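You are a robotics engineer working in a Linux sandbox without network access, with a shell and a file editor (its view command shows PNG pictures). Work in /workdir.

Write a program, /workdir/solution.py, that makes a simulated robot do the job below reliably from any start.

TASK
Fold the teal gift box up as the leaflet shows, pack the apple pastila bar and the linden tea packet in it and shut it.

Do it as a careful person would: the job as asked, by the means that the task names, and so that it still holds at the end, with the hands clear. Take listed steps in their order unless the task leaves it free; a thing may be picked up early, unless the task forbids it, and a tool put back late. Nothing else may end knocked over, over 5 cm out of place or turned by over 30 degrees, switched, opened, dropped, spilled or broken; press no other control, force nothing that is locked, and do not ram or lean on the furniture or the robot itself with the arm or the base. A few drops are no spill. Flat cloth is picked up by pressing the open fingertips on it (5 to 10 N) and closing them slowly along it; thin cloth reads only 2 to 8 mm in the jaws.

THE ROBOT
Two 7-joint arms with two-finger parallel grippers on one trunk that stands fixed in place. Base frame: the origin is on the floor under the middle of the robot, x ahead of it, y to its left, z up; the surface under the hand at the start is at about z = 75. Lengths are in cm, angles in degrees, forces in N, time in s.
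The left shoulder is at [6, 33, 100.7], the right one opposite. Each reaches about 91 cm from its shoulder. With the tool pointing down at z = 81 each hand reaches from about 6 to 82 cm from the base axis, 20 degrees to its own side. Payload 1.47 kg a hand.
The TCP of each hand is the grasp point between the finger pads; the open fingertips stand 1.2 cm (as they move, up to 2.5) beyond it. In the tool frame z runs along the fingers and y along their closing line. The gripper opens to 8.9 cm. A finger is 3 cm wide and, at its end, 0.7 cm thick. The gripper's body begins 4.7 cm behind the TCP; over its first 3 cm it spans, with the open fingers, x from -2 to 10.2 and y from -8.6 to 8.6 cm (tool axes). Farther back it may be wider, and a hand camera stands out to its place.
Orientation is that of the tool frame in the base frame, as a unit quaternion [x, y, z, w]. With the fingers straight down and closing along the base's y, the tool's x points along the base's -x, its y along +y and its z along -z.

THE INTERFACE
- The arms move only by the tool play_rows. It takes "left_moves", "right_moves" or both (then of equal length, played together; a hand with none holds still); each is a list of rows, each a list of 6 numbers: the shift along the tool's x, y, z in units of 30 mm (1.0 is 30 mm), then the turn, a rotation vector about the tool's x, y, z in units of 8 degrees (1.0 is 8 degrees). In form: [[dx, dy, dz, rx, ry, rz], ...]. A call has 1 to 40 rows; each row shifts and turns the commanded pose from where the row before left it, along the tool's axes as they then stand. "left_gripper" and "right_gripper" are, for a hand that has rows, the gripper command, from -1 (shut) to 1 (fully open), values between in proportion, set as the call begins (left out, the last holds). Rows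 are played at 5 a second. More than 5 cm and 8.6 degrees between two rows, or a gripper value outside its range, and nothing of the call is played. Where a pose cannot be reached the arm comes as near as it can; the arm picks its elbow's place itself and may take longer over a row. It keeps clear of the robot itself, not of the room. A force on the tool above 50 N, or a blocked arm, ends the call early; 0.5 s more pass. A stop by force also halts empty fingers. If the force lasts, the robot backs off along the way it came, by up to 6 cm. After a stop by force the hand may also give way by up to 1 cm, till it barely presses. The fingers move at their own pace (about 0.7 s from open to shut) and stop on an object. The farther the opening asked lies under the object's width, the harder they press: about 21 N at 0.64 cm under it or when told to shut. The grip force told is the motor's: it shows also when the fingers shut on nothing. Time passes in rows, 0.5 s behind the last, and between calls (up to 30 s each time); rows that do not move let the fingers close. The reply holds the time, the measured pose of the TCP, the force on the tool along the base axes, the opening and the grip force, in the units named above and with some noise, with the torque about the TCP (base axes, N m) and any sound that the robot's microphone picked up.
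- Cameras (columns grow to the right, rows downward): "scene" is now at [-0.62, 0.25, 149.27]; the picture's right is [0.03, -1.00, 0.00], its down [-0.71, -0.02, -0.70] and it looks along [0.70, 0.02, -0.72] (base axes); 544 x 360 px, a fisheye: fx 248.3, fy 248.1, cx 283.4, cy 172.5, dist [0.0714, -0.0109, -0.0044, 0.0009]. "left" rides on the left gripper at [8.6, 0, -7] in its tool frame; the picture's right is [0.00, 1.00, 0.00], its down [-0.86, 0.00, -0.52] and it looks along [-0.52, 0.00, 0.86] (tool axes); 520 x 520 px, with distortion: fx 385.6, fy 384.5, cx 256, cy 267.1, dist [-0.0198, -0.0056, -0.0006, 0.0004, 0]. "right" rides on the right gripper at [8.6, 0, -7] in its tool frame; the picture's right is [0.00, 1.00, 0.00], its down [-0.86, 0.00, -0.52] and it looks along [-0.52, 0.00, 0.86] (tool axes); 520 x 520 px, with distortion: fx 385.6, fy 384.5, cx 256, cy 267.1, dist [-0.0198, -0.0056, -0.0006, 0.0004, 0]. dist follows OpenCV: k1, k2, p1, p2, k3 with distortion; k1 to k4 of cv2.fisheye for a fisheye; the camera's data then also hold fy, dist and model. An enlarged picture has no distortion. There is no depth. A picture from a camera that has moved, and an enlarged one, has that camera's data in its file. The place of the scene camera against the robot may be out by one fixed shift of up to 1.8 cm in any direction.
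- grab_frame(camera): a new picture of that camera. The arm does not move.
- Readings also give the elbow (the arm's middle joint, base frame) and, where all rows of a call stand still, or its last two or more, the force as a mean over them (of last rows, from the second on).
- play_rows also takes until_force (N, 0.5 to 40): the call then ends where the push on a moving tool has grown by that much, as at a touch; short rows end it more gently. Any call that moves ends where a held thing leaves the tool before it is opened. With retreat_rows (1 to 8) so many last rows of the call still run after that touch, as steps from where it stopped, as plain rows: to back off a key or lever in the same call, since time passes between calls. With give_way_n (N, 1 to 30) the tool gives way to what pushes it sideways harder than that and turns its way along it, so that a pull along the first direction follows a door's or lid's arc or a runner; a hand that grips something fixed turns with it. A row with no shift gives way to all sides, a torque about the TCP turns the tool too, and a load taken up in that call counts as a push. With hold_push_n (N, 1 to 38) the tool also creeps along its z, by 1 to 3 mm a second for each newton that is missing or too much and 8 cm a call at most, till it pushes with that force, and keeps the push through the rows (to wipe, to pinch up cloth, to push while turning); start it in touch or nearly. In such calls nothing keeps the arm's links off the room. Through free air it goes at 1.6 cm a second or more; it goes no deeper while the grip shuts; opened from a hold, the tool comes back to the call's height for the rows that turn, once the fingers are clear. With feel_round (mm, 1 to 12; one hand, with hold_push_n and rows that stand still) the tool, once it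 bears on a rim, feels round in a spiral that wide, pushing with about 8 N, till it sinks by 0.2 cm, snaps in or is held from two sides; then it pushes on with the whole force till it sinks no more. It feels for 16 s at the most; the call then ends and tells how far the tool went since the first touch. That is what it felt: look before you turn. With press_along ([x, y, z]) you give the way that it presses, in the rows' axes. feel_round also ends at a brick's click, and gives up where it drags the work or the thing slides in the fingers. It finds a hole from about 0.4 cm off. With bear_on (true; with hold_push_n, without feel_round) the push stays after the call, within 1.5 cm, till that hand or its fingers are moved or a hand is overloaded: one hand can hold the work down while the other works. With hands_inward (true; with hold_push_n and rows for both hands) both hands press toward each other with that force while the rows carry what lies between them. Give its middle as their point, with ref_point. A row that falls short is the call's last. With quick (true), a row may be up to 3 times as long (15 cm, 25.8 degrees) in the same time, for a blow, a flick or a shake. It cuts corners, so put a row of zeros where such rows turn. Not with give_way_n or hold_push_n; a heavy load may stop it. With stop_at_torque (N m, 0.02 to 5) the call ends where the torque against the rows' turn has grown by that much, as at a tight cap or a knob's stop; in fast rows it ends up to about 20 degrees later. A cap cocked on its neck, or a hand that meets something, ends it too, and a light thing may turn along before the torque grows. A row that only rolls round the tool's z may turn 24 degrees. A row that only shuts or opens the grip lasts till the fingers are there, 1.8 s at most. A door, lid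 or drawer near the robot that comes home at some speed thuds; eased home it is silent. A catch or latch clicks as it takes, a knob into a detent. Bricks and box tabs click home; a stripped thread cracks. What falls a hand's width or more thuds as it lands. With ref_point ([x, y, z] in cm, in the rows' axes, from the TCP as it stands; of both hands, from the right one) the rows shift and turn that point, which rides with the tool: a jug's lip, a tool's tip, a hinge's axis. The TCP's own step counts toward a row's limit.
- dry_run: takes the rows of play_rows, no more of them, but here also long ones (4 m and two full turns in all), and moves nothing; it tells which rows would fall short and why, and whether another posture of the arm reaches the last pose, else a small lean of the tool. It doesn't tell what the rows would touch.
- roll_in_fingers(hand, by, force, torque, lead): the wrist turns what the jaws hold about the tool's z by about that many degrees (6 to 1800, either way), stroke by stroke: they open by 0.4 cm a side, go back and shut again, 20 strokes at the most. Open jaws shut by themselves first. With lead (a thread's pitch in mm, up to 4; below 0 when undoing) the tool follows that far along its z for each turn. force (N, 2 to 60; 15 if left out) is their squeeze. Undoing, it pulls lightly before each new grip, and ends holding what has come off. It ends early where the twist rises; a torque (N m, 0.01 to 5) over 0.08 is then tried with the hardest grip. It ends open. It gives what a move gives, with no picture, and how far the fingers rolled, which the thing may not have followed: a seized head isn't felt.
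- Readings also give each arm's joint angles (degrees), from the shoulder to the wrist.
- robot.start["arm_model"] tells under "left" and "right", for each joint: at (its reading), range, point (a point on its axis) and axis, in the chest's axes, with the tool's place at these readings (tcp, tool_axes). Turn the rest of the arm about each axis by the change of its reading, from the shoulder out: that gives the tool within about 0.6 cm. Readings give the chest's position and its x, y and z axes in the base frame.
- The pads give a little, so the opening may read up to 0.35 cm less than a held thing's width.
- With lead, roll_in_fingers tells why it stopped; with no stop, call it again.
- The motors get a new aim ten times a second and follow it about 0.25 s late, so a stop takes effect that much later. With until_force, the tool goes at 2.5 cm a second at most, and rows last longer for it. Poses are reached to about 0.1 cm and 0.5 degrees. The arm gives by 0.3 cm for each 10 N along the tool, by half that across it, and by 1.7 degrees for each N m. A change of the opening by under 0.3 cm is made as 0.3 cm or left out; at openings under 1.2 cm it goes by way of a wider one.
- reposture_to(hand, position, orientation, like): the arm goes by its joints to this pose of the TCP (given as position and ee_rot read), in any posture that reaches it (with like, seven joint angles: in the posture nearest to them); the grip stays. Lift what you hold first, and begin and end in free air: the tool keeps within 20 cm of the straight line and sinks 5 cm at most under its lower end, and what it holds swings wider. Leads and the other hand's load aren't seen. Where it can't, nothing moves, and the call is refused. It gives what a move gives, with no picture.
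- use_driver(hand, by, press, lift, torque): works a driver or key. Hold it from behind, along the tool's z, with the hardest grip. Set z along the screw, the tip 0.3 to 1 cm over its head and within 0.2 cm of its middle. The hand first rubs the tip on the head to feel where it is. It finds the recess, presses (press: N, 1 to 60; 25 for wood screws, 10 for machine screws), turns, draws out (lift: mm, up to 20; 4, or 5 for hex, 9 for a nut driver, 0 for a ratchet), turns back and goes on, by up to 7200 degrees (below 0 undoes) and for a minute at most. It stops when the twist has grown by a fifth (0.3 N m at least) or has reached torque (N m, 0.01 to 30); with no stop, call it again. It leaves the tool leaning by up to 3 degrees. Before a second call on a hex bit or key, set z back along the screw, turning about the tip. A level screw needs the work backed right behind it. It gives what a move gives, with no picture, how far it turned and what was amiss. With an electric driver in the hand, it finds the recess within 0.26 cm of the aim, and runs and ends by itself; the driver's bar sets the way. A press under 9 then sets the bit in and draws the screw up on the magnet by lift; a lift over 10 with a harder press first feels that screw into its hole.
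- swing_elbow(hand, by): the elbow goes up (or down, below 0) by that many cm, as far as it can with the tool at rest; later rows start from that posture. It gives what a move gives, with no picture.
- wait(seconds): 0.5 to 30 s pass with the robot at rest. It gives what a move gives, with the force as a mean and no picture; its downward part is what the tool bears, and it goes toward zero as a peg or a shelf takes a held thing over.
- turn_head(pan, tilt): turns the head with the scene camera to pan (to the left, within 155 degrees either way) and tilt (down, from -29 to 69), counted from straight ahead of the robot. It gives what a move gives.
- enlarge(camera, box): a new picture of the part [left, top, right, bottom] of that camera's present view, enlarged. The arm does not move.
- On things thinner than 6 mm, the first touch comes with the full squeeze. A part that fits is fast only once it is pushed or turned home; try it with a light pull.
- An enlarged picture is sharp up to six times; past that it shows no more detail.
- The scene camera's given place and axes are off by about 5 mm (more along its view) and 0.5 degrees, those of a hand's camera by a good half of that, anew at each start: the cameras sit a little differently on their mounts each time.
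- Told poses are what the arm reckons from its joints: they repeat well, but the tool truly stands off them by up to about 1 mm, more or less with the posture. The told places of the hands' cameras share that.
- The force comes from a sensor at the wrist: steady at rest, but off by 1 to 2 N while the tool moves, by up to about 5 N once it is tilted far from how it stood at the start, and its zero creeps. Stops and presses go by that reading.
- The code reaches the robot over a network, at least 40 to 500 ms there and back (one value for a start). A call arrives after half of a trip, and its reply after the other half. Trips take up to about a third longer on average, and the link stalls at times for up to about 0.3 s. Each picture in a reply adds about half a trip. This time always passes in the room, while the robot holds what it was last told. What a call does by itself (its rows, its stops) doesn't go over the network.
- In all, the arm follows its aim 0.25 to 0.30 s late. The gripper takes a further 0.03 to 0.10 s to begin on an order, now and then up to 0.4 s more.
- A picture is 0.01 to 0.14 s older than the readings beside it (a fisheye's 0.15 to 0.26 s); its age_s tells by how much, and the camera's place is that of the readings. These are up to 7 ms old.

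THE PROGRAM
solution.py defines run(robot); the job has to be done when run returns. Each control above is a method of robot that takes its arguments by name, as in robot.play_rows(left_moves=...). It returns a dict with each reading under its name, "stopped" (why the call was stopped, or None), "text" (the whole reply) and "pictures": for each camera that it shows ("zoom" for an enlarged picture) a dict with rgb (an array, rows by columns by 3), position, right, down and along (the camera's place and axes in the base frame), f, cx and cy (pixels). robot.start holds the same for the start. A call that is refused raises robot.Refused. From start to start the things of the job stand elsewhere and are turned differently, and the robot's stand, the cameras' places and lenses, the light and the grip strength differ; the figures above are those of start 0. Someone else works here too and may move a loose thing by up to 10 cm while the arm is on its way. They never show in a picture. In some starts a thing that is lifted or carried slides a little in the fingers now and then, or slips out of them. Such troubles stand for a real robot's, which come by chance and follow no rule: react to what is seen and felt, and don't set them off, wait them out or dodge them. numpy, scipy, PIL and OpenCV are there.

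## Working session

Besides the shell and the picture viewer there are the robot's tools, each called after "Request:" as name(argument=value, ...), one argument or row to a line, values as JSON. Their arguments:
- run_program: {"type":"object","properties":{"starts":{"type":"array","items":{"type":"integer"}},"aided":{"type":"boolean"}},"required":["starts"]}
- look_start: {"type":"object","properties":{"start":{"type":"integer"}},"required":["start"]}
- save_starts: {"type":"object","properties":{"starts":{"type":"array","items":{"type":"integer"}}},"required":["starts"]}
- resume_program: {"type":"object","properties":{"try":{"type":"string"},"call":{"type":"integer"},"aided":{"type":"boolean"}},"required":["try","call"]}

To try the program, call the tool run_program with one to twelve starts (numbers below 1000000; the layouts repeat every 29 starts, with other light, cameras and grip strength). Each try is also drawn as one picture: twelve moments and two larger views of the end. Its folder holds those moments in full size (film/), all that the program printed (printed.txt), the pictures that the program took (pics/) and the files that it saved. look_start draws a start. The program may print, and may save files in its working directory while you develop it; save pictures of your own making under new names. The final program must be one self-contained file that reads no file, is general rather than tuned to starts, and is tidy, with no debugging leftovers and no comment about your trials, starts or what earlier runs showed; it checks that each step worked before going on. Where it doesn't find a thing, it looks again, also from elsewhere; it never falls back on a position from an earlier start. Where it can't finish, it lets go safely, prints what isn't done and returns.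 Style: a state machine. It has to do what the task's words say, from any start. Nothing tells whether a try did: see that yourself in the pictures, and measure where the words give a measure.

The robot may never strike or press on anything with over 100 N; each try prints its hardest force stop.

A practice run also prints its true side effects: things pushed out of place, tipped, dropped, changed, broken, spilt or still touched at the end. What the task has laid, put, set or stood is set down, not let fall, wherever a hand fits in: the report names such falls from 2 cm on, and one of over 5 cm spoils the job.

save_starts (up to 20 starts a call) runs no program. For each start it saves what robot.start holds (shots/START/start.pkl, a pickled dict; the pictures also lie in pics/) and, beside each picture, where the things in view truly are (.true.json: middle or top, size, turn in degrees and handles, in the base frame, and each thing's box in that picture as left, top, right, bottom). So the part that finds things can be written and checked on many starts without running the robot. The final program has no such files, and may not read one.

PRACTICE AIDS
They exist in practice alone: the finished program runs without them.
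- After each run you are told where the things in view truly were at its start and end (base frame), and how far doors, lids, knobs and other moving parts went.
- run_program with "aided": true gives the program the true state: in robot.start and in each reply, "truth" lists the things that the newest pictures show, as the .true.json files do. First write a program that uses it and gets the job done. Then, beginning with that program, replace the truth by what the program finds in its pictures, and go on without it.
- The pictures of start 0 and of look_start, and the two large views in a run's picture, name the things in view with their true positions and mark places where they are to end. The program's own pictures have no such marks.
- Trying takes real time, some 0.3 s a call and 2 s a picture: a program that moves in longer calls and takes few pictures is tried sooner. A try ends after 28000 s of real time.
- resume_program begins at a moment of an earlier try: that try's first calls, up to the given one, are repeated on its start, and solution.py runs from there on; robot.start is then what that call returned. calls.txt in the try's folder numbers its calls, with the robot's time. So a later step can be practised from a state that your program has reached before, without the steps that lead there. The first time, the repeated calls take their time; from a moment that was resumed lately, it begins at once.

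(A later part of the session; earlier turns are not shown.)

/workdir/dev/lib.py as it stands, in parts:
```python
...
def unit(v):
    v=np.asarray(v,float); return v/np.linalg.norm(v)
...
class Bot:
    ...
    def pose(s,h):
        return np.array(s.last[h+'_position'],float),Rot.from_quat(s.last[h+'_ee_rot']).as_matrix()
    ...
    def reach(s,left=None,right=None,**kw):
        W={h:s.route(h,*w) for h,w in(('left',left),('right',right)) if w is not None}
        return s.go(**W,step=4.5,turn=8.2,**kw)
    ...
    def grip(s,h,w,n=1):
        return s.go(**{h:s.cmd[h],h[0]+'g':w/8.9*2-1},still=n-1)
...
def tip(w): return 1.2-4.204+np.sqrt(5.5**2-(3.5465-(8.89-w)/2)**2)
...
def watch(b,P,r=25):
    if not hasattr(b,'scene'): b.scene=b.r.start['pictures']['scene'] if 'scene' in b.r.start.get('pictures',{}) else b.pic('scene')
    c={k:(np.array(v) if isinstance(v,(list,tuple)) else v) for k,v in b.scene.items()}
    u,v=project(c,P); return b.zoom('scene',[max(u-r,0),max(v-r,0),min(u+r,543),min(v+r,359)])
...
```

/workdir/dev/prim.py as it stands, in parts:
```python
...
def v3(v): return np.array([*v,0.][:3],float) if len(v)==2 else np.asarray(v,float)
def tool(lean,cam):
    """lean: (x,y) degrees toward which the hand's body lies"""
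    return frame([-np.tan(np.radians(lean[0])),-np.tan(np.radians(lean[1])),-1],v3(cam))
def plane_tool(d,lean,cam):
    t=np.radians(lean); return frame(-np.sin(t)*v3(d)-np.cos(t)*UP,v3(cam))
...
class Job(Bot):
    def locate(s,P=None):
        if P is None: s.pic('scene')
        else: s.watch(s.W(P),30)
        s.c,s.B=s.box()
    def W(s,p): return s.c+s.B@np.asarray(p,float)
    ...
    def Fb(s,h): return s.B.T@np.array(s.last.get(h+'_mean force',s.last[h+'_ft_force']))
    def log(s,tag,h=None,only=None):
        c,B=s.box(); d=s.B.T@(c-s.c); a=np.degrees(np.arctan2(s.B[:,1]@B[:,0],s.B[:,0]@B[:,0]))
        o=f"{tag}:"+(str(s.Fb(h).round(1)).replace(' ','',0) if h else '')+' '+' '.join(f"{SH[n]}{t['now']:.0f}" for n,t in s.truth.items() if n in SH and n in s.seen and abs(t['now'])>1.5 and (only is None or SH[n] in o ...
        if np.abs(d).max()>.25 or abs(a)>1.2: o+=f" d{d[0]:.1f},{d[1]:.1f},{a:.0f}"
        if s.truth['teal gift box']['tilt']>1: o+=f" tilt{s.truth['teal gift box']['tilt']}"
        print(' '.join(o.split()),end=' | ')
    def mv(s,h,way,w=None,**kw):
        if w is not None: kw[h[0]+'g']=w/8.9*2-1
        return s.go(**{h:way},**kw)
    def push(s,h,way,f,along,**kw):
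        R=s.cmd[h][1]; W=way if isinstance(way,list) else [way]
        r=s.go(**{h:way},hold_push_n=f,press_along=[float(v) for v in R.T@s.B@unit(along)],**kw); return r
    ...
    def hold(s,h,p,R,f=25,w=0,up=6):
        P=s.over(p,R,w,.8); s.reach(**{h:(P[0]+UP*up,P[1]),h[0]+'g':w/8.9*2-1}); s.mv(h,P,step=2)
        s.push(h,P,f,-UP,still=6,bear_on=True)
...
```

Request:
resume_program(
  try="runs/027_start17",
  call=4,
  aided=true,
)

```text
start 17: the program crashed; ended at 63 s after 23 calls; force stops 0; side effects: gift lid is still touched; gift is still touched; picture: runs/030_start17/film.png
truly, at the start (base frame, cm): teal gift box middle [52.0, -4.1, 75.1], turned 12.0 degrees; apple pastila bar middle [50.9, 31.6, 75.9], turned -148.0 degrees; teal gift box inside top [52.0, -3.7, 75.3], turned 12.0 degrees; linden tea packet middle [53.2, -26.8, 75.9], turned 124.0 degrees; teal gift box left front ear middle [43.1, -14.5, 75.1], turned to -0.0 degrees (shut 90.0, open 0.0); teal gift box lid middle [48.6, 12.5, 75.1], turned to -0.0 degrees (shut 90.0, open 0.0); teal gift box left lid wing middle [38.8, 10.5, 75.1], turned to 0.0 degrees (shut 90.0, open 0.0); teal gift box tuck flap middle [47.0, 20.4, 75.1], turned to -0.0 degrees (shut 90.0, open 0.0); teal gift box left wall top middle [36.9, -7.2, 75.1], turned to 0.0 degrees (shut 90.0, open 0.0); teal gift box left outer wall middle [40.3, -6.5, 75.1], turned to -0.0 degrees (shut 90.0, open 0.0); teal gift box left inner wall middle [33.5, -7.9, 75.1], turned to 0.0 degrees (shut 90.0, open 0.0); teal gift box back wall middle [50.3, 4.3, 75.1], turned to -0.0 degrees (shut 90.0, open 0.0); teal gift box front wall middle [53.7, -12.4, 75.1], turned to 0.0 degrees (shut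 90.0, open 0.0); teal gift box left back ear middle [39.7, 2.0, 75.1], turned to 0.0 degrees (shut 90.0, open 0.0); teal gift box right lid wing middle [58.5, 14.5, 75.1], turned to 0.0 degrees (shut 90.0, open 0.0); teal gift box right back ear middle [61.0, 6.3, 75.1], turned to 0.0 degrees (shut 90.0, open 0.0)
truly, at the end (base frame, cm): teal gift box middle [52.7, -5.2, 75.1], turned 11.0 degrees; apple pastila bar middle [50.9, 31.6, 75.9], turned -148.0 degrees; teal gift box inside top [52.6, -4.8, 75.3], turned 11.0 degrees; teal gift box lid middle [51.4, 1.2, 79.1], turned to 139.7 degrees (shut 90.0, open 0.0); teal gift box tuck flap middle [52.9, -6.3, 80.6], turned to 31.3 degrees (shut 90.0, open 0.0); teal gift box front wall middle [54.4, -13.5, 75.2], turned to 0.4 degrees (shut 90.0, open 0.0); teal gift box back wall middle [51.0, 3.1, 76.2], turned to 18.6 degrees (shut 90.0, open 0.0); teal gift box left lid wing middle [41.5, -0.8, 79.2], turned to -2.6 degrees (shut 90.0, open 0.0); teal gift box right lid wing middle [61.2, 3.2, 79.2], turned to -2.6 degrees (shut 90.0, open 0.0); teal gift box right front ear middle [65.0, -11.3, 75.2], turned to 0.0 degrees (shut 90.0, open 0.0); teal gift box left front ear middle [43.7, -15.6, 75.2], turned to 0.0 degrees (shut 90.0, open 0.0); teal gift box left back ear middle [40.4, 0.7, 76.1], turned to 0.1 degrees (shut 90.0, open 0.0); teal gift box right outer wall middle [64.4, -2.8, 75.2], turned to 0.1 degrees (shut 90.0, open 0.0); teal gift box right back ear middle [61.7, 5.1, 76.1], turned to 0.1 degrees (shut 90.0, open 0.0); teal gift box left outer wall middle [40.9, -7.6, 75.2], turned to 0.1 degrees (shut 90.0, open 0.0); teal gift box right wall top middle [67.8, -2.1, 75.2], turned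 to -0.0 degrees (shut 90.0, open 0.0)
truly, parts that move: teal gift box left front ear turns from 90 (shut) to 0 (open) degrees: -0 at the start, -0 to -0 on the way, 0 at the end; teal gift box lid turns from 90 (shut) to 0 (open) degrees: -0 at the start, -0 to 139.7 on the way, 139.7 at the end; teal gift box left lid wing turns from 90 (shut) to 0 (open) degrees: 0 at the start, -2.6 to 0 on the way, -2.6 at the end; teal gift box tuck flap turns from 90 (shut) to 0 (open) degrees: -0 at the start, -0 to 63.9 on the way, 31.3 at the end; teal gift box left wall top turns from 90 (shut) to 0 (open) degrees: 0 at the start, 0 to 0 on the way, -0 at the end; teal gift box left outer wall turns from 90 (shut) to 0 (open) degrees: -0 at the start, -0 to 0.1 on the way, 0.1 at the end; teal gift box left inner wall turns from 90 (shut) to 0 (open) degrees: 0 at the start, 0 to 0 on the way, -0 at the end; teal gift box back wall turns from 90 (shut) to 0 (open) degrees: -0 at the start, -0 to 80.2 on the way, 18.6 at the end
z0=0.09 e=0.01:[0.9 4.9 0.9] | 2.9:[-0.1 5. 0.6] B4 T2 lid4 | 5.8:[0.7 5.2 0.8] B7 T4 lid9 | 8.6:[0.5 4.2 0.7] B12 T6 lid14 | 11.5:[0.3 3.4 1.1] B13 T7 lid24 | off:[-0. -0.6 0.1] lid4 | 
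low:[ 0.4 -0.4 1.2] lid4 | in:[0.2 3.3 0.6] T3 lid11 | scoop:[ 0.9 0.6 -0.7] B44 T4 lid22 | rel:[-5.7 -1.8 24. ] B14 lid7 | 
110:[-0.1 0.1 2.8] B80 T49 lid25 d0.3,-1.2,-0 |   ! left err [ 0.13 -0.76  0.91] []
SHORT t 63.3 | l [50.99  1.01 81.82] F [-2.6 -2.1 13.5] w 0.0 g 22.7 | r [53.51 -8.94 77.34] F [-1.2 -7.6 23.8] w 0.0 g 22.4
[ 33.9  20.5  -5.1 124.3  82.1  31.9 -31.2]
Traceback (most recent call last):
  File "solution.py", line 14, in run
    b.mv(K,b.ball((0,5.4),(0,1),4.5,110,R),step=2); b.log('down',K)
    ~~~~^^^^^^^^^^^^^^^^^^^^^^^^^^^^^^^^^^^^^^^^^^
  File "/workdir/dev/prim.py", line 30, in mv
    return s.go(**{h:way},**kw)
           ~~~~^^^^^^^^^^^^^^^^
  File "/workdir/dev/lib.py", line 60, in go
    if not r['stopped'] and e>1 and 'hold_push_n' not in kw and 'give_way_n' not in kw: s.show('SHORT'); print(s.q(h)); raise RuntimeError('short')
                                                                                                                        ^^^^^^^^^^^^^^^^^^^^^^^^^^^
RuntimeError: short
```

```bash
cd /workdir; ls; cat dev/lib.py
```

```text
dev
pics
runs
shots
solution.py
start0
import numpy as np
from scipy.spatial.transform import Rotation as Rot
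np.set_printoptions(precision=2,suppress=True,linewidth=200)
def unit(v):
    v=np.asarray(v,float); return v/np.linalg.norm(v)
def rz(a): return Rot.from_euler('z',a,degrees=True).as_matrix()
def ry(a): return Rot.from_euler('y',a,degrees=True).as_matrix()
def rx(a): return Rot.from_euler('x',a,degrees=True).as_matrix()
def frame(z,x):
    z=unit(z); x=np.asarray(x,float); x=unit(x-z*(x@z)); return np.c_[x,np.cross(z,x),z]
DOWN=frame([0,0,-1],[-1,0,0])
from kin import Chain
import pickle
class Bot:
    def __init__(s,robot):
        st=robot.start if 'arm_model' in robot.start else pickle.load(open('/workdir/shots/5/start.pkl','rb'))
        s.ch={h:Chain(st,h) for h in('left','right')}
        s.r=robot; s.last=robot.start; s.cmd={}; s.truth={}
        s.note(robot.start)
        for h in('left','right'): s.cmd[h]=s.pose(h)
    def note(s,r):
        if 'left_position' in r: s.last=r
        for t in r.get('truth') or []: s.truth[t['name'].replace('teal gift box ','')]=t
        s.seen=[t['name'].replace('teal gift box ','') for t in r.get('truth') or []]
        return r
    def pose(s,h):
        return np.array(s.last[h+'_position'],float),Rot.from_quat(s.last[h+'_ee_rot']).as_matrix()
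    def force(s,h): return np.array(s.last[h+'_ft_force'])
    def rows(s,h,way,n):
        p,R=s.cmd[h]; out=[]
        for (q,Q),k in zip(way,n):
            p0,R0=p,R; rv=Rot.from_matrix(R0.T@Q).as_rotvec()
            for i in range(1,k+1):
                pn=p0+(np.asarray(q)-p0)*i/k; Rn=R0@Rot.from_rotvec(rv*i/k).as_matrix()
                out.append([float(v) for v in np.r_[R.T@(pn-p)/3,np.degrees(Rot.from_matrix(R.T@Rn).as_rotvec())/8]]); p,R=pn,Rn
        return out
    def go(s,left=None,right=None,step=3.,turn=7.,lg=None,rg=None,still=0,**kw):
        W={h:(w if isinstance(w,list) else [w]) for h,w in(('left',left),('right',right)) if w is not None}
        m=max(len(w) for w in W.values()); n=[1]*m
        for h,w in W.items():
            while len(w)<m: w.append(w[-1])
            p,R=s.cmd[h]
            for i,(q,Q) in enumerate(w):
                n[i]=max(n[i],int(np.ceil(np.linalg.norm(np.asarray(q)-p)/step-1e-6)),int(np.ceil(np.degrees(Rot.from_matrix(R.T@Q).magnitude())/turn-1e-6))); p,R=np.asarray(q),Q
        rows={h:s.rows(h,w,n)+[[0.]*6]*still for h,w in W.items()}
        N=sum(n)+still
        for i in range(0,N,40):
            a={h+'_moves':v[i:i+40] for h,v in rows.items()}
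            if lg is not None: a['left_gripper']=lg
            if rg is not None: a['right_gripper']=rg
            r=s.note(s.r.play_rows(**a,**kw))
            if r['stopped']: break
        for h,w in W.items():
            p,R=s.pose(h)
            e=np.linalg.norm(p-w[-1][0])
            if not r['stopped'] and 'hold_push_n' in kw: s.cmd[h]=(p,R)
            elif r['stopped'] or e>1.0 or 'give_way_n' in kw:
                if 'until_force' not in kw or not r['stopped']: print('  !',h,'err',p-w[-1][0],[x[:150] for x in s.extra(r)] if not 'by as much as was asked' in str(r['stopped']) else 'touch')
                s.cmd[h]=(p,R)
                if not r['stopped'] and e>1 and 'hold_push_n' not in kw and 'give_way_n' not in kw: s.show('SHORT'); print(s.q(h)); raise RuntimeError('short')
            else: s.cmd[h]=(np.asarray(w[-1][0],float),w[-1][1])
        for k in r:
            if 'sound' in k or 'heard' in k: print('  sound',r[k])
        return r
    def press(s,h,f,d=(0,0,-1),n=12):
        d=unit(d)
        for i in range(n):
            have=-s.force(h)@d
            if abs(have-f)<max(.7,.2*f): break
            p,R=s.cmd[h]; s.go(**{h:(p+d*np.clip((f-have)*.03+(.05 if have<.7 else 0),-.25,.25),R)},still=1)
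    def rebase(s,*hs):
        for h in hs: s.cmd[h]=s.pose(h)
    def q(s,h): return np.array(s.last[h+'_joint angles'],float)
    def route(s,h,p,R):
        p0,R0=s.cmd[h]; p=np.asarray(p,float); best=None
        ax=np.cross(R0[:,2],R[:,2]); ang=np.arctan2(np.linalg.norm(ax),R0[:,2]@R[:,2]); sw=ax/(np.linalg.norm(ax)+1e-12)*ang
        M=(Rot.from_rotvec(sw).as_matrix()@R0).T@R; tw=np.degrees(np.arctan2(M[1,0],M[0,0]))
        for t in (tw,tw-360*np.sign(tw)):
            n=max(1,int(np.ceil(max(abs(t)/7,np.degrees(ang)/7,np.hypot(t,np.degrees(ang))/7.5,np.linalg.norm(p-p0)/4))))
            way=[(p0+(p-p0)*i/n,Rot.from_rotvec(sw*i/n).as_matrix()@R0@rz(t*i/n)) for i in range(1,n+1)]
            q=s.q(h); cost=abs(t)*.01
            for w in way:
                q,e=s.ch[h].ik(*w,q); cost+=e*10+max(0,abs(q[6])-165)
            if best is None or cost<best[0]: best=(cost,way)
        return best[1]
    def reach(s,left=None,right=None,**kw):
        W={h:s.route(h,*w) for h,w in(('left',left),('right',right)) if w is not None}
        return s.go(**W,step=4.5,turn=8.2,**kw)
    def extra(s,r):
        return [l for l in r['text'].split('\n') if not l.startswith(('clock','left_','right_','chest','head','left joints allow','right joints allow'))]
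    def post(s,h,p,R,like=None):
        kw={} if like is None else {'like':[float(v) for v in like]}
        r=s.note(s.r.reposture_to(hand=h,position=[float(v) for v in p],orientation=[float(v) for v in Rot.from_matrix(R).as_quat()],**kw))
        s.cmd[h]=(np.asarray(p,float),R); print('post',h,s.pose(h)[0]-p,r[h+'_joint angles'],s.extra(r)); return r
    def grip(s,h,w,n=1):
        return s.go(**{h:s.cmd[h],h[0]+'g':w/8.9*2-1},still=n-1)
    def show(s,tag=''):
        print(tag,'t',s.last['clock'],*[f"| {h[0]} {s.pose(h)[0]} F {s.force(h)} w {s.last[h+'_gripper_width']} g {s.last[h+'_grasp_force']}" for h in('left','right')])
    def loc(s,h):
        c,B=s.box(); p,R=s.pose(h); w=s.last[h+'_gripper_width']
        return B.T@(p+R[:,2]*tip(w)-c)
    def st(s,tag='',hands=('left','right')):
        b=s.truth['teal gift box']; c,B=s.box()
        sh=lambda n:''.join(x[0] for x in n.split()).upper() if ' ' in n else n
        print(tag,*[f"{h[0]}{s.loc(h).round(2)} F{(B.T@s.force(h)).round(1)} w{s.last[h+'_gripper_width']}" for h in hands],'box',b['centre'],int(b['yaw']),b['tilt'],' '.join(f"{sh(n)}={t['now']:.0f}" for n,t in s.truth.items() if 'now' in t and n in s.seen and abs(t['now'])>0.5))
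    def box(s):
        b=s.truth['teal gift box']; c=np.array(b['centre'][:2]); yaw=b['yaw']
        L={'front wall':(0,-5.4),'back wall':(0,5.4),'right outer wall':(8.83,0),'left outer wall':(-8.83,0)}
        A=[(0,0)]; P=[c]
        for n,l in L.items():
            if n in s.seen: A.append(l); P.append(s.truth[n]['pivot'][:2])
        if len(A)>2:
            A=np.array(A,float); P=np.array(P); a=A-A.mean(0); p=P-P.mean(0)
            y2=np.degrees(np.arctan2((a[:,0]*p[:,1]-a[:,1]*p[:,0]).sum(),(a*p).sum())); yaw+=np.clip((y2-yaw+180)%360-180,-.5,.5)
            c=P.mean(0)-rz(yaw)[:2,:2]@A.mean(0)
        return np.array([*c,75.0]),rz(yaw)
    def angles(s):
        b=s.truth['teal gift box']
        print('   box',b['centre'],b['yaw'],b['tilt'],{n:t['now'] for n,t in s.truth.items() if 'now' in t and n in s.seen and abs(t['now'])>0.5})
    def pic(s,c): return s.note(s.r.grab_frame(camera=c))['pictures'][c]
    def zoom(s,c,box): return s.note(s.r.enlarge(camera=c,box=[int(v) for v in box]))['pictures']['zoom']
def tip(w): return 1.2-4.204+np.sqrt(5.5**2-(3.5465-(8.89-w)/2)**2)
def at(point,R,local): return (np.asarray(point,float)-R@np.asarray(local,float),R)
from ortho import project
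def watch(b,P,r=25):
    if not hasattr(b,'scene'): b.scene=b.r.start['pictures']['scene'] if 'scene' in b.r.start.get('pictures',{}) else b.pic('scene')
    c={k:(np.array(v) if isinstance(v,(list,tuple)) else v) for k,v in b.scene.items()}
    u,v=project(c,P); return b.zoom('scene',[max(u-r,0),max(v-r,0),min(u+r,543),min(v+r,359)])
Bot.watch=watch
```

```bash
cd /workdir; cat dev/prim.py; cat dev/geo.py; cat solution.py
```

```text
from lib import *
import geo
TIP=np.array([0,0,2.42]); BALL=np.array([0,0,1.42]); UP=np.array([0,0,1.])
def v3(v): return np.array([*v,0.][:3],float) if len(v)==2 else np.asarray(v,float)
def tool(lean,cam):
    """lean: (x,y) degrees toward which the hand's body lies"""
    return frame([-np.tan(np.radians(lean[0])),-np.tan(np.radians(lean[1])),-1],v3(cam))
def plane_tool(d,lean,cam):
    t=np.radians(lean); return frame(-np.sin(t)*v3(d)-np.cos(t)*UP,v3(cam))
def lowest(R,w): return min((v@R[2]).min() for n,(v,_,_) in geo.hand(w).items() if n[0]=='f')
SH={'front wall':'F','back wall':'B','lid':'lid','tuck flap':'T'}
for s_ in('left','right'):
    for n_,k_ in(('front ear','fe'),('back ear','be'),('outer wall','o'),('wall top','t'),('inner wall','i'),('lid wing','w')): SH[s_+' '+n_]=s_[0].upper()+k_
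class Job(Bot):
    def locate(s,P=None):
        if P is None: s.pic('scene')
        else: s.watch(s.W(P),30)
        s.c,s.B=s.box()
    def W(s,p): return s.c+s.B@np.asarray(p,float)
    def P(s,p,R,local=TIP): return at(s.W(p),s.B@R,local)
    def Fb(s,h): return s.B.T@np.array(s.last.get(h+'_mean force',s.last[h+'_ft_force']))
    def log(s,tag,h=None,only=None):
        c,B=s.box(); d=s.B.T@(c-s.c); a=np.degrees(np.arctan2(s.B[:,1]@B[:,0],s.B[:,0]@B[:,0]))
        o=f"{tag}:"+(str(s.Fb(h).round(1)).replace(' ','',0) if h else '')+' '+' '.join(f"{SH[n]}{t['now']:.0f}" for n,t in s.truth.items() if n in SH and n in s.seen and abs(t['now'])>1.5 and (only is None or SH[n] in only))
        if np.abs(d).max()>.25 or abs(a)>1.2: o+=f" d{d[0]:.1f},{d[1]:.1f},{a:.0f}"
        if s.truth['teal gift box']['tilt']>1: o+=f" tilt{s.truth['teal gift box']['tilt']}"
        print(' '.join(o.split()),end=' | ')
    def mv(s,h,way,w=None,**kw):
        if w is not None: kw[h[0]+'g']=w/8.9*2-1
        return s.go(**{h:way},**kw)
    def push(s,h,way,f,along,**kw):
        R=s.cmd[h][1]; W=way if isinstance(way,list) else [way]
        r=s.go(**{h:way},hold_push_n=f,press_along=[float(v) for v in R.T@s.B@unit(along)],**kw); return r
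    def over(s,p,R,w,z):
        q=np.array([p[0],p[1],0.]); P=s.P(q,R,[0,0,tip(w)]); P[0][2]=s.c[2]+z-lowest(R,w); return P
    def hold(s,h,p,R,f=25,w=0,up=6):
        P=s.over(p,R,w,.8); s.reach(**{h:(P[0]+UP*up,P[1]),h[0]+'g':w/8.9*2-1}); s.mv(h,P,step=2)
        s.push(h,P,f,-UP,still=6,bear_on=True)
    def lift(s,h,d,edge,r,cam,height,f,tilt,w=3.5,parts=4):
        d=v3(d); edge=v3(edge); R=plane_tool(d,4,cam); side=np.sign(R[:,1]@d); pad=[0,side*w/2,tip(w)]
        loc=lambda:s.B.T@(s.pose(h)[0]+s.pose(h)[1]@pad-s.c)
        s.reach(**{h:s.P(edge+d*.7+UP*4,R,pad),h[0]+'g':w/8.9*2-1}); s.mv(h,s.P(edge+d*.7+UP*.5,R,pad),step=2,still=2)
        s.mv(h,s.P(edge+d*.7-UP*.3,R,pad),step=.1,until_force=2); z0=loc()[2]
        for i in range(12):
            p,R0=s.cmd[h]; have=s.Fb(h)@d if i else 0
            if have>f*.85: break
            s.mv(h,(p-s.B@d*(.3 if have<1 else (f-have)*.05),R0),step=.15,still=2)
        s.log(f'z0={z0:.2f} e={(loc()-edge)@d:.2f}',h); edge=loc()*[1,1,0]
        zs=np.linspace(0,height,parts+1); g=lambda z:UP*z-d*(r-np.sqrt(r*r-z*z))
        for z0_,z1 in zip(zs,zs[1:]):
            p,R0=s.cmd[h]; t=np.radians(tilt*(z0_+z1)/2/height)
            s.push(h,[(p+s.B@(g(z)-g(z0_)),R0) for z in np.linspace(z0_,z1,4)[1:]],f,-d*np.cos(t)-UP*np.sin(t),step=min(.25,height/20)); s.log(f'{z1:.1f}',h)
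        s.mv(h,(s.cmd[h][0]+s.B@d*(1.5+r-np.sqrt(r*r-height**2)),s.cmd[h][1]),step=1.5); s.log('off',h)
        return pad,z0,edge
    def scoop(s,h,d,edge,r,cam,pad,z0,ang,depth=2,w=3.5,lean=40):
        d=v3(d); edge=v3(edge); R=plane_tool(d,lean,cam); z=z0+.48*np.sin(np.radians(lean))
        s.mv(h,[s.P(edge+d*1.5+UP*2,R,pad),s.P(edge+d*1.5+UP*(z+.05),R,pad)],step=1.5,still=1); s.log('low',h)
        s.mv(h,s.P(edge-d*depth+UP*(z+.05),R,pad),step=.6); s.log('in',h)
        H=edge-d*r; rr=r-depth
        s.mv(h,[s.P(H+rr*(d*np.cos(t)+UP*np.sin(t)),R,pad) for t in np.linspace(np.arcsin(.7/rr),np.radians(ang),8)],step=1); s.log('scoop',h)
    def ball(s,H,d,r,a,R):
        t=np.radians(a); d=v3(d); return s.P(v3(H)+UP*.15+r*(d*np.cos(t)+UP*np.sin(t))+1.3*(d*np.sin(t)-UP*np.cos(t)),R,BALL)
    def arc(s,h,H,d,r,a0,a1,R,**kw):
        return s.mv(h,[s.ball(H,d,r,a,R) for a in np.linspace(a0,a1,int(abs(a1-a0)/8)+2)],step=kw.pop('step',1.5),**kw)
import numpy as np,cv2
from scipy.spatial import ConvexHull
from scipy.spatial.transform import Rotation as Rot
Z=np.array([0,0,1.])
def _panels():
    P={'floor':(None,None,None,[(-8.83,-5.4),(8.83,-5.4),(8.83,5.4),(-8.83,5.4)]),
     'front':('floor',(0,-5.4),(0,-1),[(-8.5,-5.4),(-8.5,-11.65),(8.5,-11.65),(8.5,-5.4)]),
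     'back':('floor',(0,5.4),(0,1),[(-8.5,5.4),(8.5,5.4),(8.5,11.71),(-8.5,11.71)]),
     'lid':('back',(0,11.71),(0,1),[(-7.7,11.71),(7.7,11.71),(7.7,22.15),(-7.7,22.15)]),
     'tuck':('lid',(0,22.15),(0,1),[(-7.25,22.15),(7.25,22.15),(7.25,25.8),(6.7,27.2),(5.3,27.8),(-5.3,27.8),(-6.7,27.2),(-7.25,25.8)])}
    for s,n in((1,'R'),(-1,'L')):
        m=lambda q:[(s*x,y) for x,y in q]
        for t,w in((-1,'front'),(1,'back')):
            P[n+w]=(w,(s*8.5,0),(s,0),m([(8.5,t*5.7),(13.45,t*5.7),(13.45,t*10.2),(12.2,t*11.45),(8.5,t*11.45)]))
        P[n+'outer']=('floor',(s*8.83,0),(s,0),m([(8.83,-5.55),(15.13,-5.55),(15.13,5.55),(8.83,5.55)]))
        P[n+'top']=(n+'outer',(s*15.13,0),(s,0),m([(15.13,-5.3),(15.81,-5.3),(15.81,5.3),(15.13,5.3)]))
        P[n+'inner']=(n+'top',(s*15.81,0),(s,0),m([(15.81,-5.15),(21.85,-4.85),(21.85,4.85),(15.81,5.15)]))
        P[n+'wing']=('lid',(s*7.7,0),(s,0),m([(7.7,11.8),(13.1,16.3),(13.1,19.5),(7.7,21.4)]))
    return P
PANELS=_panels()
def frames(A):
    F={'floor':(np.eye(3),np.zeros(3))}
    for n,(par,h,d,_) in PANELS.items():
        if par is None: continue
        h=np.array([*h,.15]); Q=Rot.from_rotvec(np.cross([*d,0],Z)*np.radians(A.get(n,0))).as_matrix(); R,t=F[par]
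        F[n]=(R@Q,t+R@(h-Q@h))
    return F
def polys(A):
    F=frames(A); return {n:np.c_[np.array(p[3]),np.full(len(p[3]),.15)]@F[n][0].T+F[n][1] for n,p in PANELS.items()}
_S={}
def _samp(n):
    if n not in _S:
        q=np.array(PANELS[n][3],float); o=[a+(b-a)*t for a,b in zip(q,np.roll(q,-1,0)) for t in np.linspace(0,1,int(np.linalg.norm(b-a)/.3)+2)]
        g=[(x,y) for x in np.arange(q[:,0].min(),q[:,0].max(),.4) for y in np.arange(q[:,1].min(),q[:,1].max(),.4) if cv2.pointPolygonTest(q.astype(np.float32),(x,y),False)>0]
        o=np.array(o+g); _S[n]=np.c_[o,np.full(len(o),.15)]
    return _S[n]
def cloud(A,names=None):
    F=frames(A); return {n:_samp(n)@F[n][0].T+F[n][1] for n in (names or PANELS)}
def tip(w): return 1.2-4.204+np.sqrt(5.5**2-(3.5465-(8.89-w)/2)**2)
_H={}
def hand(w):
    w=round(w,1)
    if w in _H: return _H[w]
    t=tip(w); parts={}
    pr=lambda yz,x0,x1:np.array([(x,y,z) for y,z in yz for x in(x0,x1)])
    circ=lambda c,r:[(c[0]+r*np.cos(a),c[1]+r*np.sin(a)) for a in np.arange(8)*np.pi/4]
    for s,n in((1,'+'),(-1,'-')):
        parts['f'+n]=pr([(s*(w/2+u),t-v) for u,v in[(0,0),(.48,0),(1.25,.7),(3.4,5.6),(3.4,6.6),(2.4,7),(.3,5),(0,4)]],-1.5,1.5)
        parts['k'+n]=pr(circ((s*(w/2+2.6),t-6.1),.9)+circ((s*3.5,-9.1),1.2)+circ((s*(w/2+1.1),t-4.6),.7)+circ((s*2,-7.6),.8),-1.5,1.5)
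    parts['body']=np.r_[pr([(-3.5,-6.5),(3.5,-6.5)],-2,2),pr([(-5.2,-9),(5.2,-9),(-4.5,-15),(4.5,-15)],-3.75,3.75)]
    parts['cam']=np.r_[pr([(-2.1,-4.7),(2.1,-4.7),(-2.1,-9.5),(2.1,-9.5)],6.8,10.2)]
    parts['stalk']=np.r_[pr([(-1,-8),(1,-8)],7,9.5),pr([(-1,-17),(1,-17),(-1,-14),(1,-14)],3,4.5)]
    parts['wrist']=np.array([(x,y,z) for x,y in circ((0,0),4.8) for z in(-15,-32)])
    out={}
    for n,v in parts.items():
        h=ConvexHull(v); E=np.unique(h.equations.round(4),axis=0)
        pts=np.concatenate([v[a]+(v[b]-v[a])*np.linspace(0,1,int(np.linalg.norm(v[b]-v[a])/.7)+2)[:,None] for s in h.simplices for a,b in((s[0],s[1]),(s[1],s[2]),(s[0],s[2]))])
        out[n]=(v,E,np.unique(pts.round(1),axis=0))
    _H[w]=out; return out
def dist(pose,w,pts):
    p,R=pose; l=(pts-p)@R; return min(((l@E[:,:3].T+E[:,3]).max(1).min(),n) for n,(v,E,_) in hand(w).items())
def hpts(pose,w): return np.concatenate([x[2] for x in hand(w).values()])@pose[1].T+pose[0]
def clear(pose,w,A,skip=()):
    return sorted((round(d-.15,1),n,k) for n,c in cloud(A).items() if n not in skip for d,k in[dist(pose,w,c)])
def hh(a,wa,b,wb): return min(dist(a,wa,hpts(b,wb)),dist(b,wb,hpts(a,wa)))
def draw(states,views=((0,2),(1,2),(0,1)),res=7,file='pics/m.png',lim={0:(-28,28),1:(-25,31),2:(-2,32)}):
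    rows=[]
    for A,hands in states:
        ims=[]
        for i,j in views:
            im=np.full((int(56*res) if (0,1) in views else int(34*res),int(56*res),3),255,np.uint8)
            px=lambda q:np.c_[(q[:,i]-lim[i][0])*res,im.shape[0]-(q[:,j]-lim[j][0])*res].astype(np.int32)
            if j==2: cv2.polylines(im,[px(np.array([[-30,-30,0],[35,35,0.]]))],0,(200,150,100))
            for q in polys(A).values(): cv2.polylines(im,[px(q)],1,(110,130,0),1,cv2.LINE_AA)
            for k,((p,R),w) in enumerate(hands):
                for v,_,_ in hand(w).values(): cv2.polylines(im,[cv2.convexHull(px(v@R.T+p))],1,((0,0,220),(200,0,0))[k%2],1,cv2.LINE_AA)
            ims.append(im)
        rows.append(np.hstack(ims))
    per=max(1,3//len(views)*1) if len(views)>1 else 4
    while len(rows)%per: rows.append(rows[0]*0+255)
    cv2.imwrite(file,np.vstack([np.hstack(rows[i:i+per]) for i in range(0,len(rows),per)]))
import sys,os
sys.path.insert(0,'/workdir/dev')
from prim import *
def run(robot):
    b=Job(robot); b.locate()
    K,F=('left','right') if b.B[1,1]>0 else ('right','left'); far=np.sign(b.B[0,0]); cam=(far,0)
    b.watch(b.W([0,15,0]),40)
    pad,z0,edge=b.lift(K,(0,1),(0,27.8),19,cam,11.5,5.5,25); print()
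    b.scoop(K,(0,1),edge,22.4,cam,pad,z0,60,depth=2.5,lean=35)
    R=plane_tool((0,1),40,cam)
    b.mv(K,[b.ball((0,5.4),(0,1),r,a,R) for r,a in((20,45),(20,30),(20,20),(27,20))],step=2); b.log('rel',F); print()
    b.grip(K,0); b.mv(K,[b.ball((0,5.4),(0,1),r,a,R) for r,a in((19.5,20),)],step=2)
    b.arc(K,(0,5.4),(0,1),19.5,20,110,R,step=3); b.log('110',K)
    b.mv(K,b.ball((0,5.4),(0,1),4.5,110,R),step=2); b.log('down',K)
    for a0,a1 in((110,135),(135,148),(148,157)): b.arc(K,(0,5.4),(0,1),4.5,a0,a1,R,still=2); b.log(a1,K)
    b.watch(b.W([0,0,5]),40)
    b.arc(K,(0,5.4),(0,1),4.5,157,70,R); b.log('back',F)
```

```bash
cd /workdir
cat >> dev/prim.py <<'E'
def about(pose,point,axis,a):
    Q=Rot.from_rotvec(unit(axis)*np.radians(a)).as_matrix(); p,R=pose
    return (point+Q@(p-point),Q@R)
def _turn(s,h,point,axis,a,**kw):
    P=s.cmd[h]; n=int(abs(a)/6)+1
    return s.mv(h,[about(P,s.W(point),s.B@v3(axis),a*i/n) for i in range(1,n+1)],**kw)
Job.turn=_turn
def _Mb(s,h): return s.B.T@np.array(s.last[h+'_moment'])
Job.Mb=_Mb
E
cat > solution.py <<'E'
import sys,os
sys.path.insert(0,'/workdir/dev')
from prim import *
def run(robot):
    b=Job(robot); b.locate()
    K,F=('left','right') if b.B[1,1]>0 else ('right','left'); far=np.sign(b.B[0,0]); cam=(far,0)
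    x0=3.
    b.mv(F,(b.cmd[F][0]+[0,-15,0],b.cmd[F][1]))
    b.hold(K,(x0,-1.5),tool((0,45),cam),f=30)
    b.watch(b.W([0,-7,0]),30)
    h=F; w=3.5; d=v3((0,-1)); edge=v3((x0,-11.65)); r=6.25; f=10
    R=plane_tool(d,4,cam); side=np.sign(R[:,1]@d); pad=[0,side*w/2,tip(w)]
    loc=lambda:b.B.T@(b.pose(h)[0]+b.pose(h)[1]@pad-b.c)
    b.reach(**{h:b.P(edge+d*.7+UP*4,R,pad),h[0]+'g':w/8.9*2-1}); b.mv(h,b.P(edge+d*.7+UP*.5,R,pad),step=2,still=2)
    b.mv(h,b.P(edge+d*.7-UP*.3,R,pad),step=.1,until_force=2); z0=loc()[2]
    for i in range(12):
        p,R0=b.cmd[h]; have=b.Fb(h)@d if i else 0
        if have>f*.85: break
        b.mv(h,(p-b.B@d*(.3 if have<1 else (f-have)*.05),R0),step=.15,still=2)
    b.log(f'z0={z0:.2f} e={(loc()-edge)@d:.2f}',h)
    for z in (.5,1,1.5,2,2.5):
        p,R0=b.cmd[h]; b.push(h,(p+UP*.5,R0),f,-d,step=.1); b.log(f'{z} {loc()[1:]}',h)
    print()
    H=v3((x0,-5.4))
    for a,drop in((35,.5),(50,.8),(70,1.),(90,1.)):
        t=np.radians(a); b.mv(h,b.P(H+d*(r*np.cos(t)+.15)+UP*(r*np.sin(t)-drop),R,pad),step=.5,still=1); b.log(a,h)
    b.mv(K,(b.cmd[K][0]+[0,15,15],b.cmd[K][1])); b.log('free',h)
    R=plane_tool(d,0,cam)
    b.mv(h,b.P(H+UP*4.1,R,[0,0,2.42]),w=0,still=4); b.log('grip',h); print(b.last[h+'_gripper_width'],b.Mb(h))
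    b.watch(b.W([0,-5,0]),30)
    a=90
    for a1 in(110,130,145,157,90):
        b.turn(h,H+UP*.15,(-1,0),a1-a,still=2); a=a1; b.log(f'{a} {b.Mb(h)[0]:.2f}',h)
    b.grip(h,4,3); b.log('rest'); print()
    for a1 in(65,50,35):
        b.grip(h,0,3); b.turn(h,H+UP*.15,(-1,0),a1-90,still=2); b.log(f'{a1} {b.Mb(h)[0]:.2f}',h); b.turn(h,H+UP*.15,(-1,0),90-a1); b.grip(h,6,3); b.log('rest')
E
```

```text
(no output)
```

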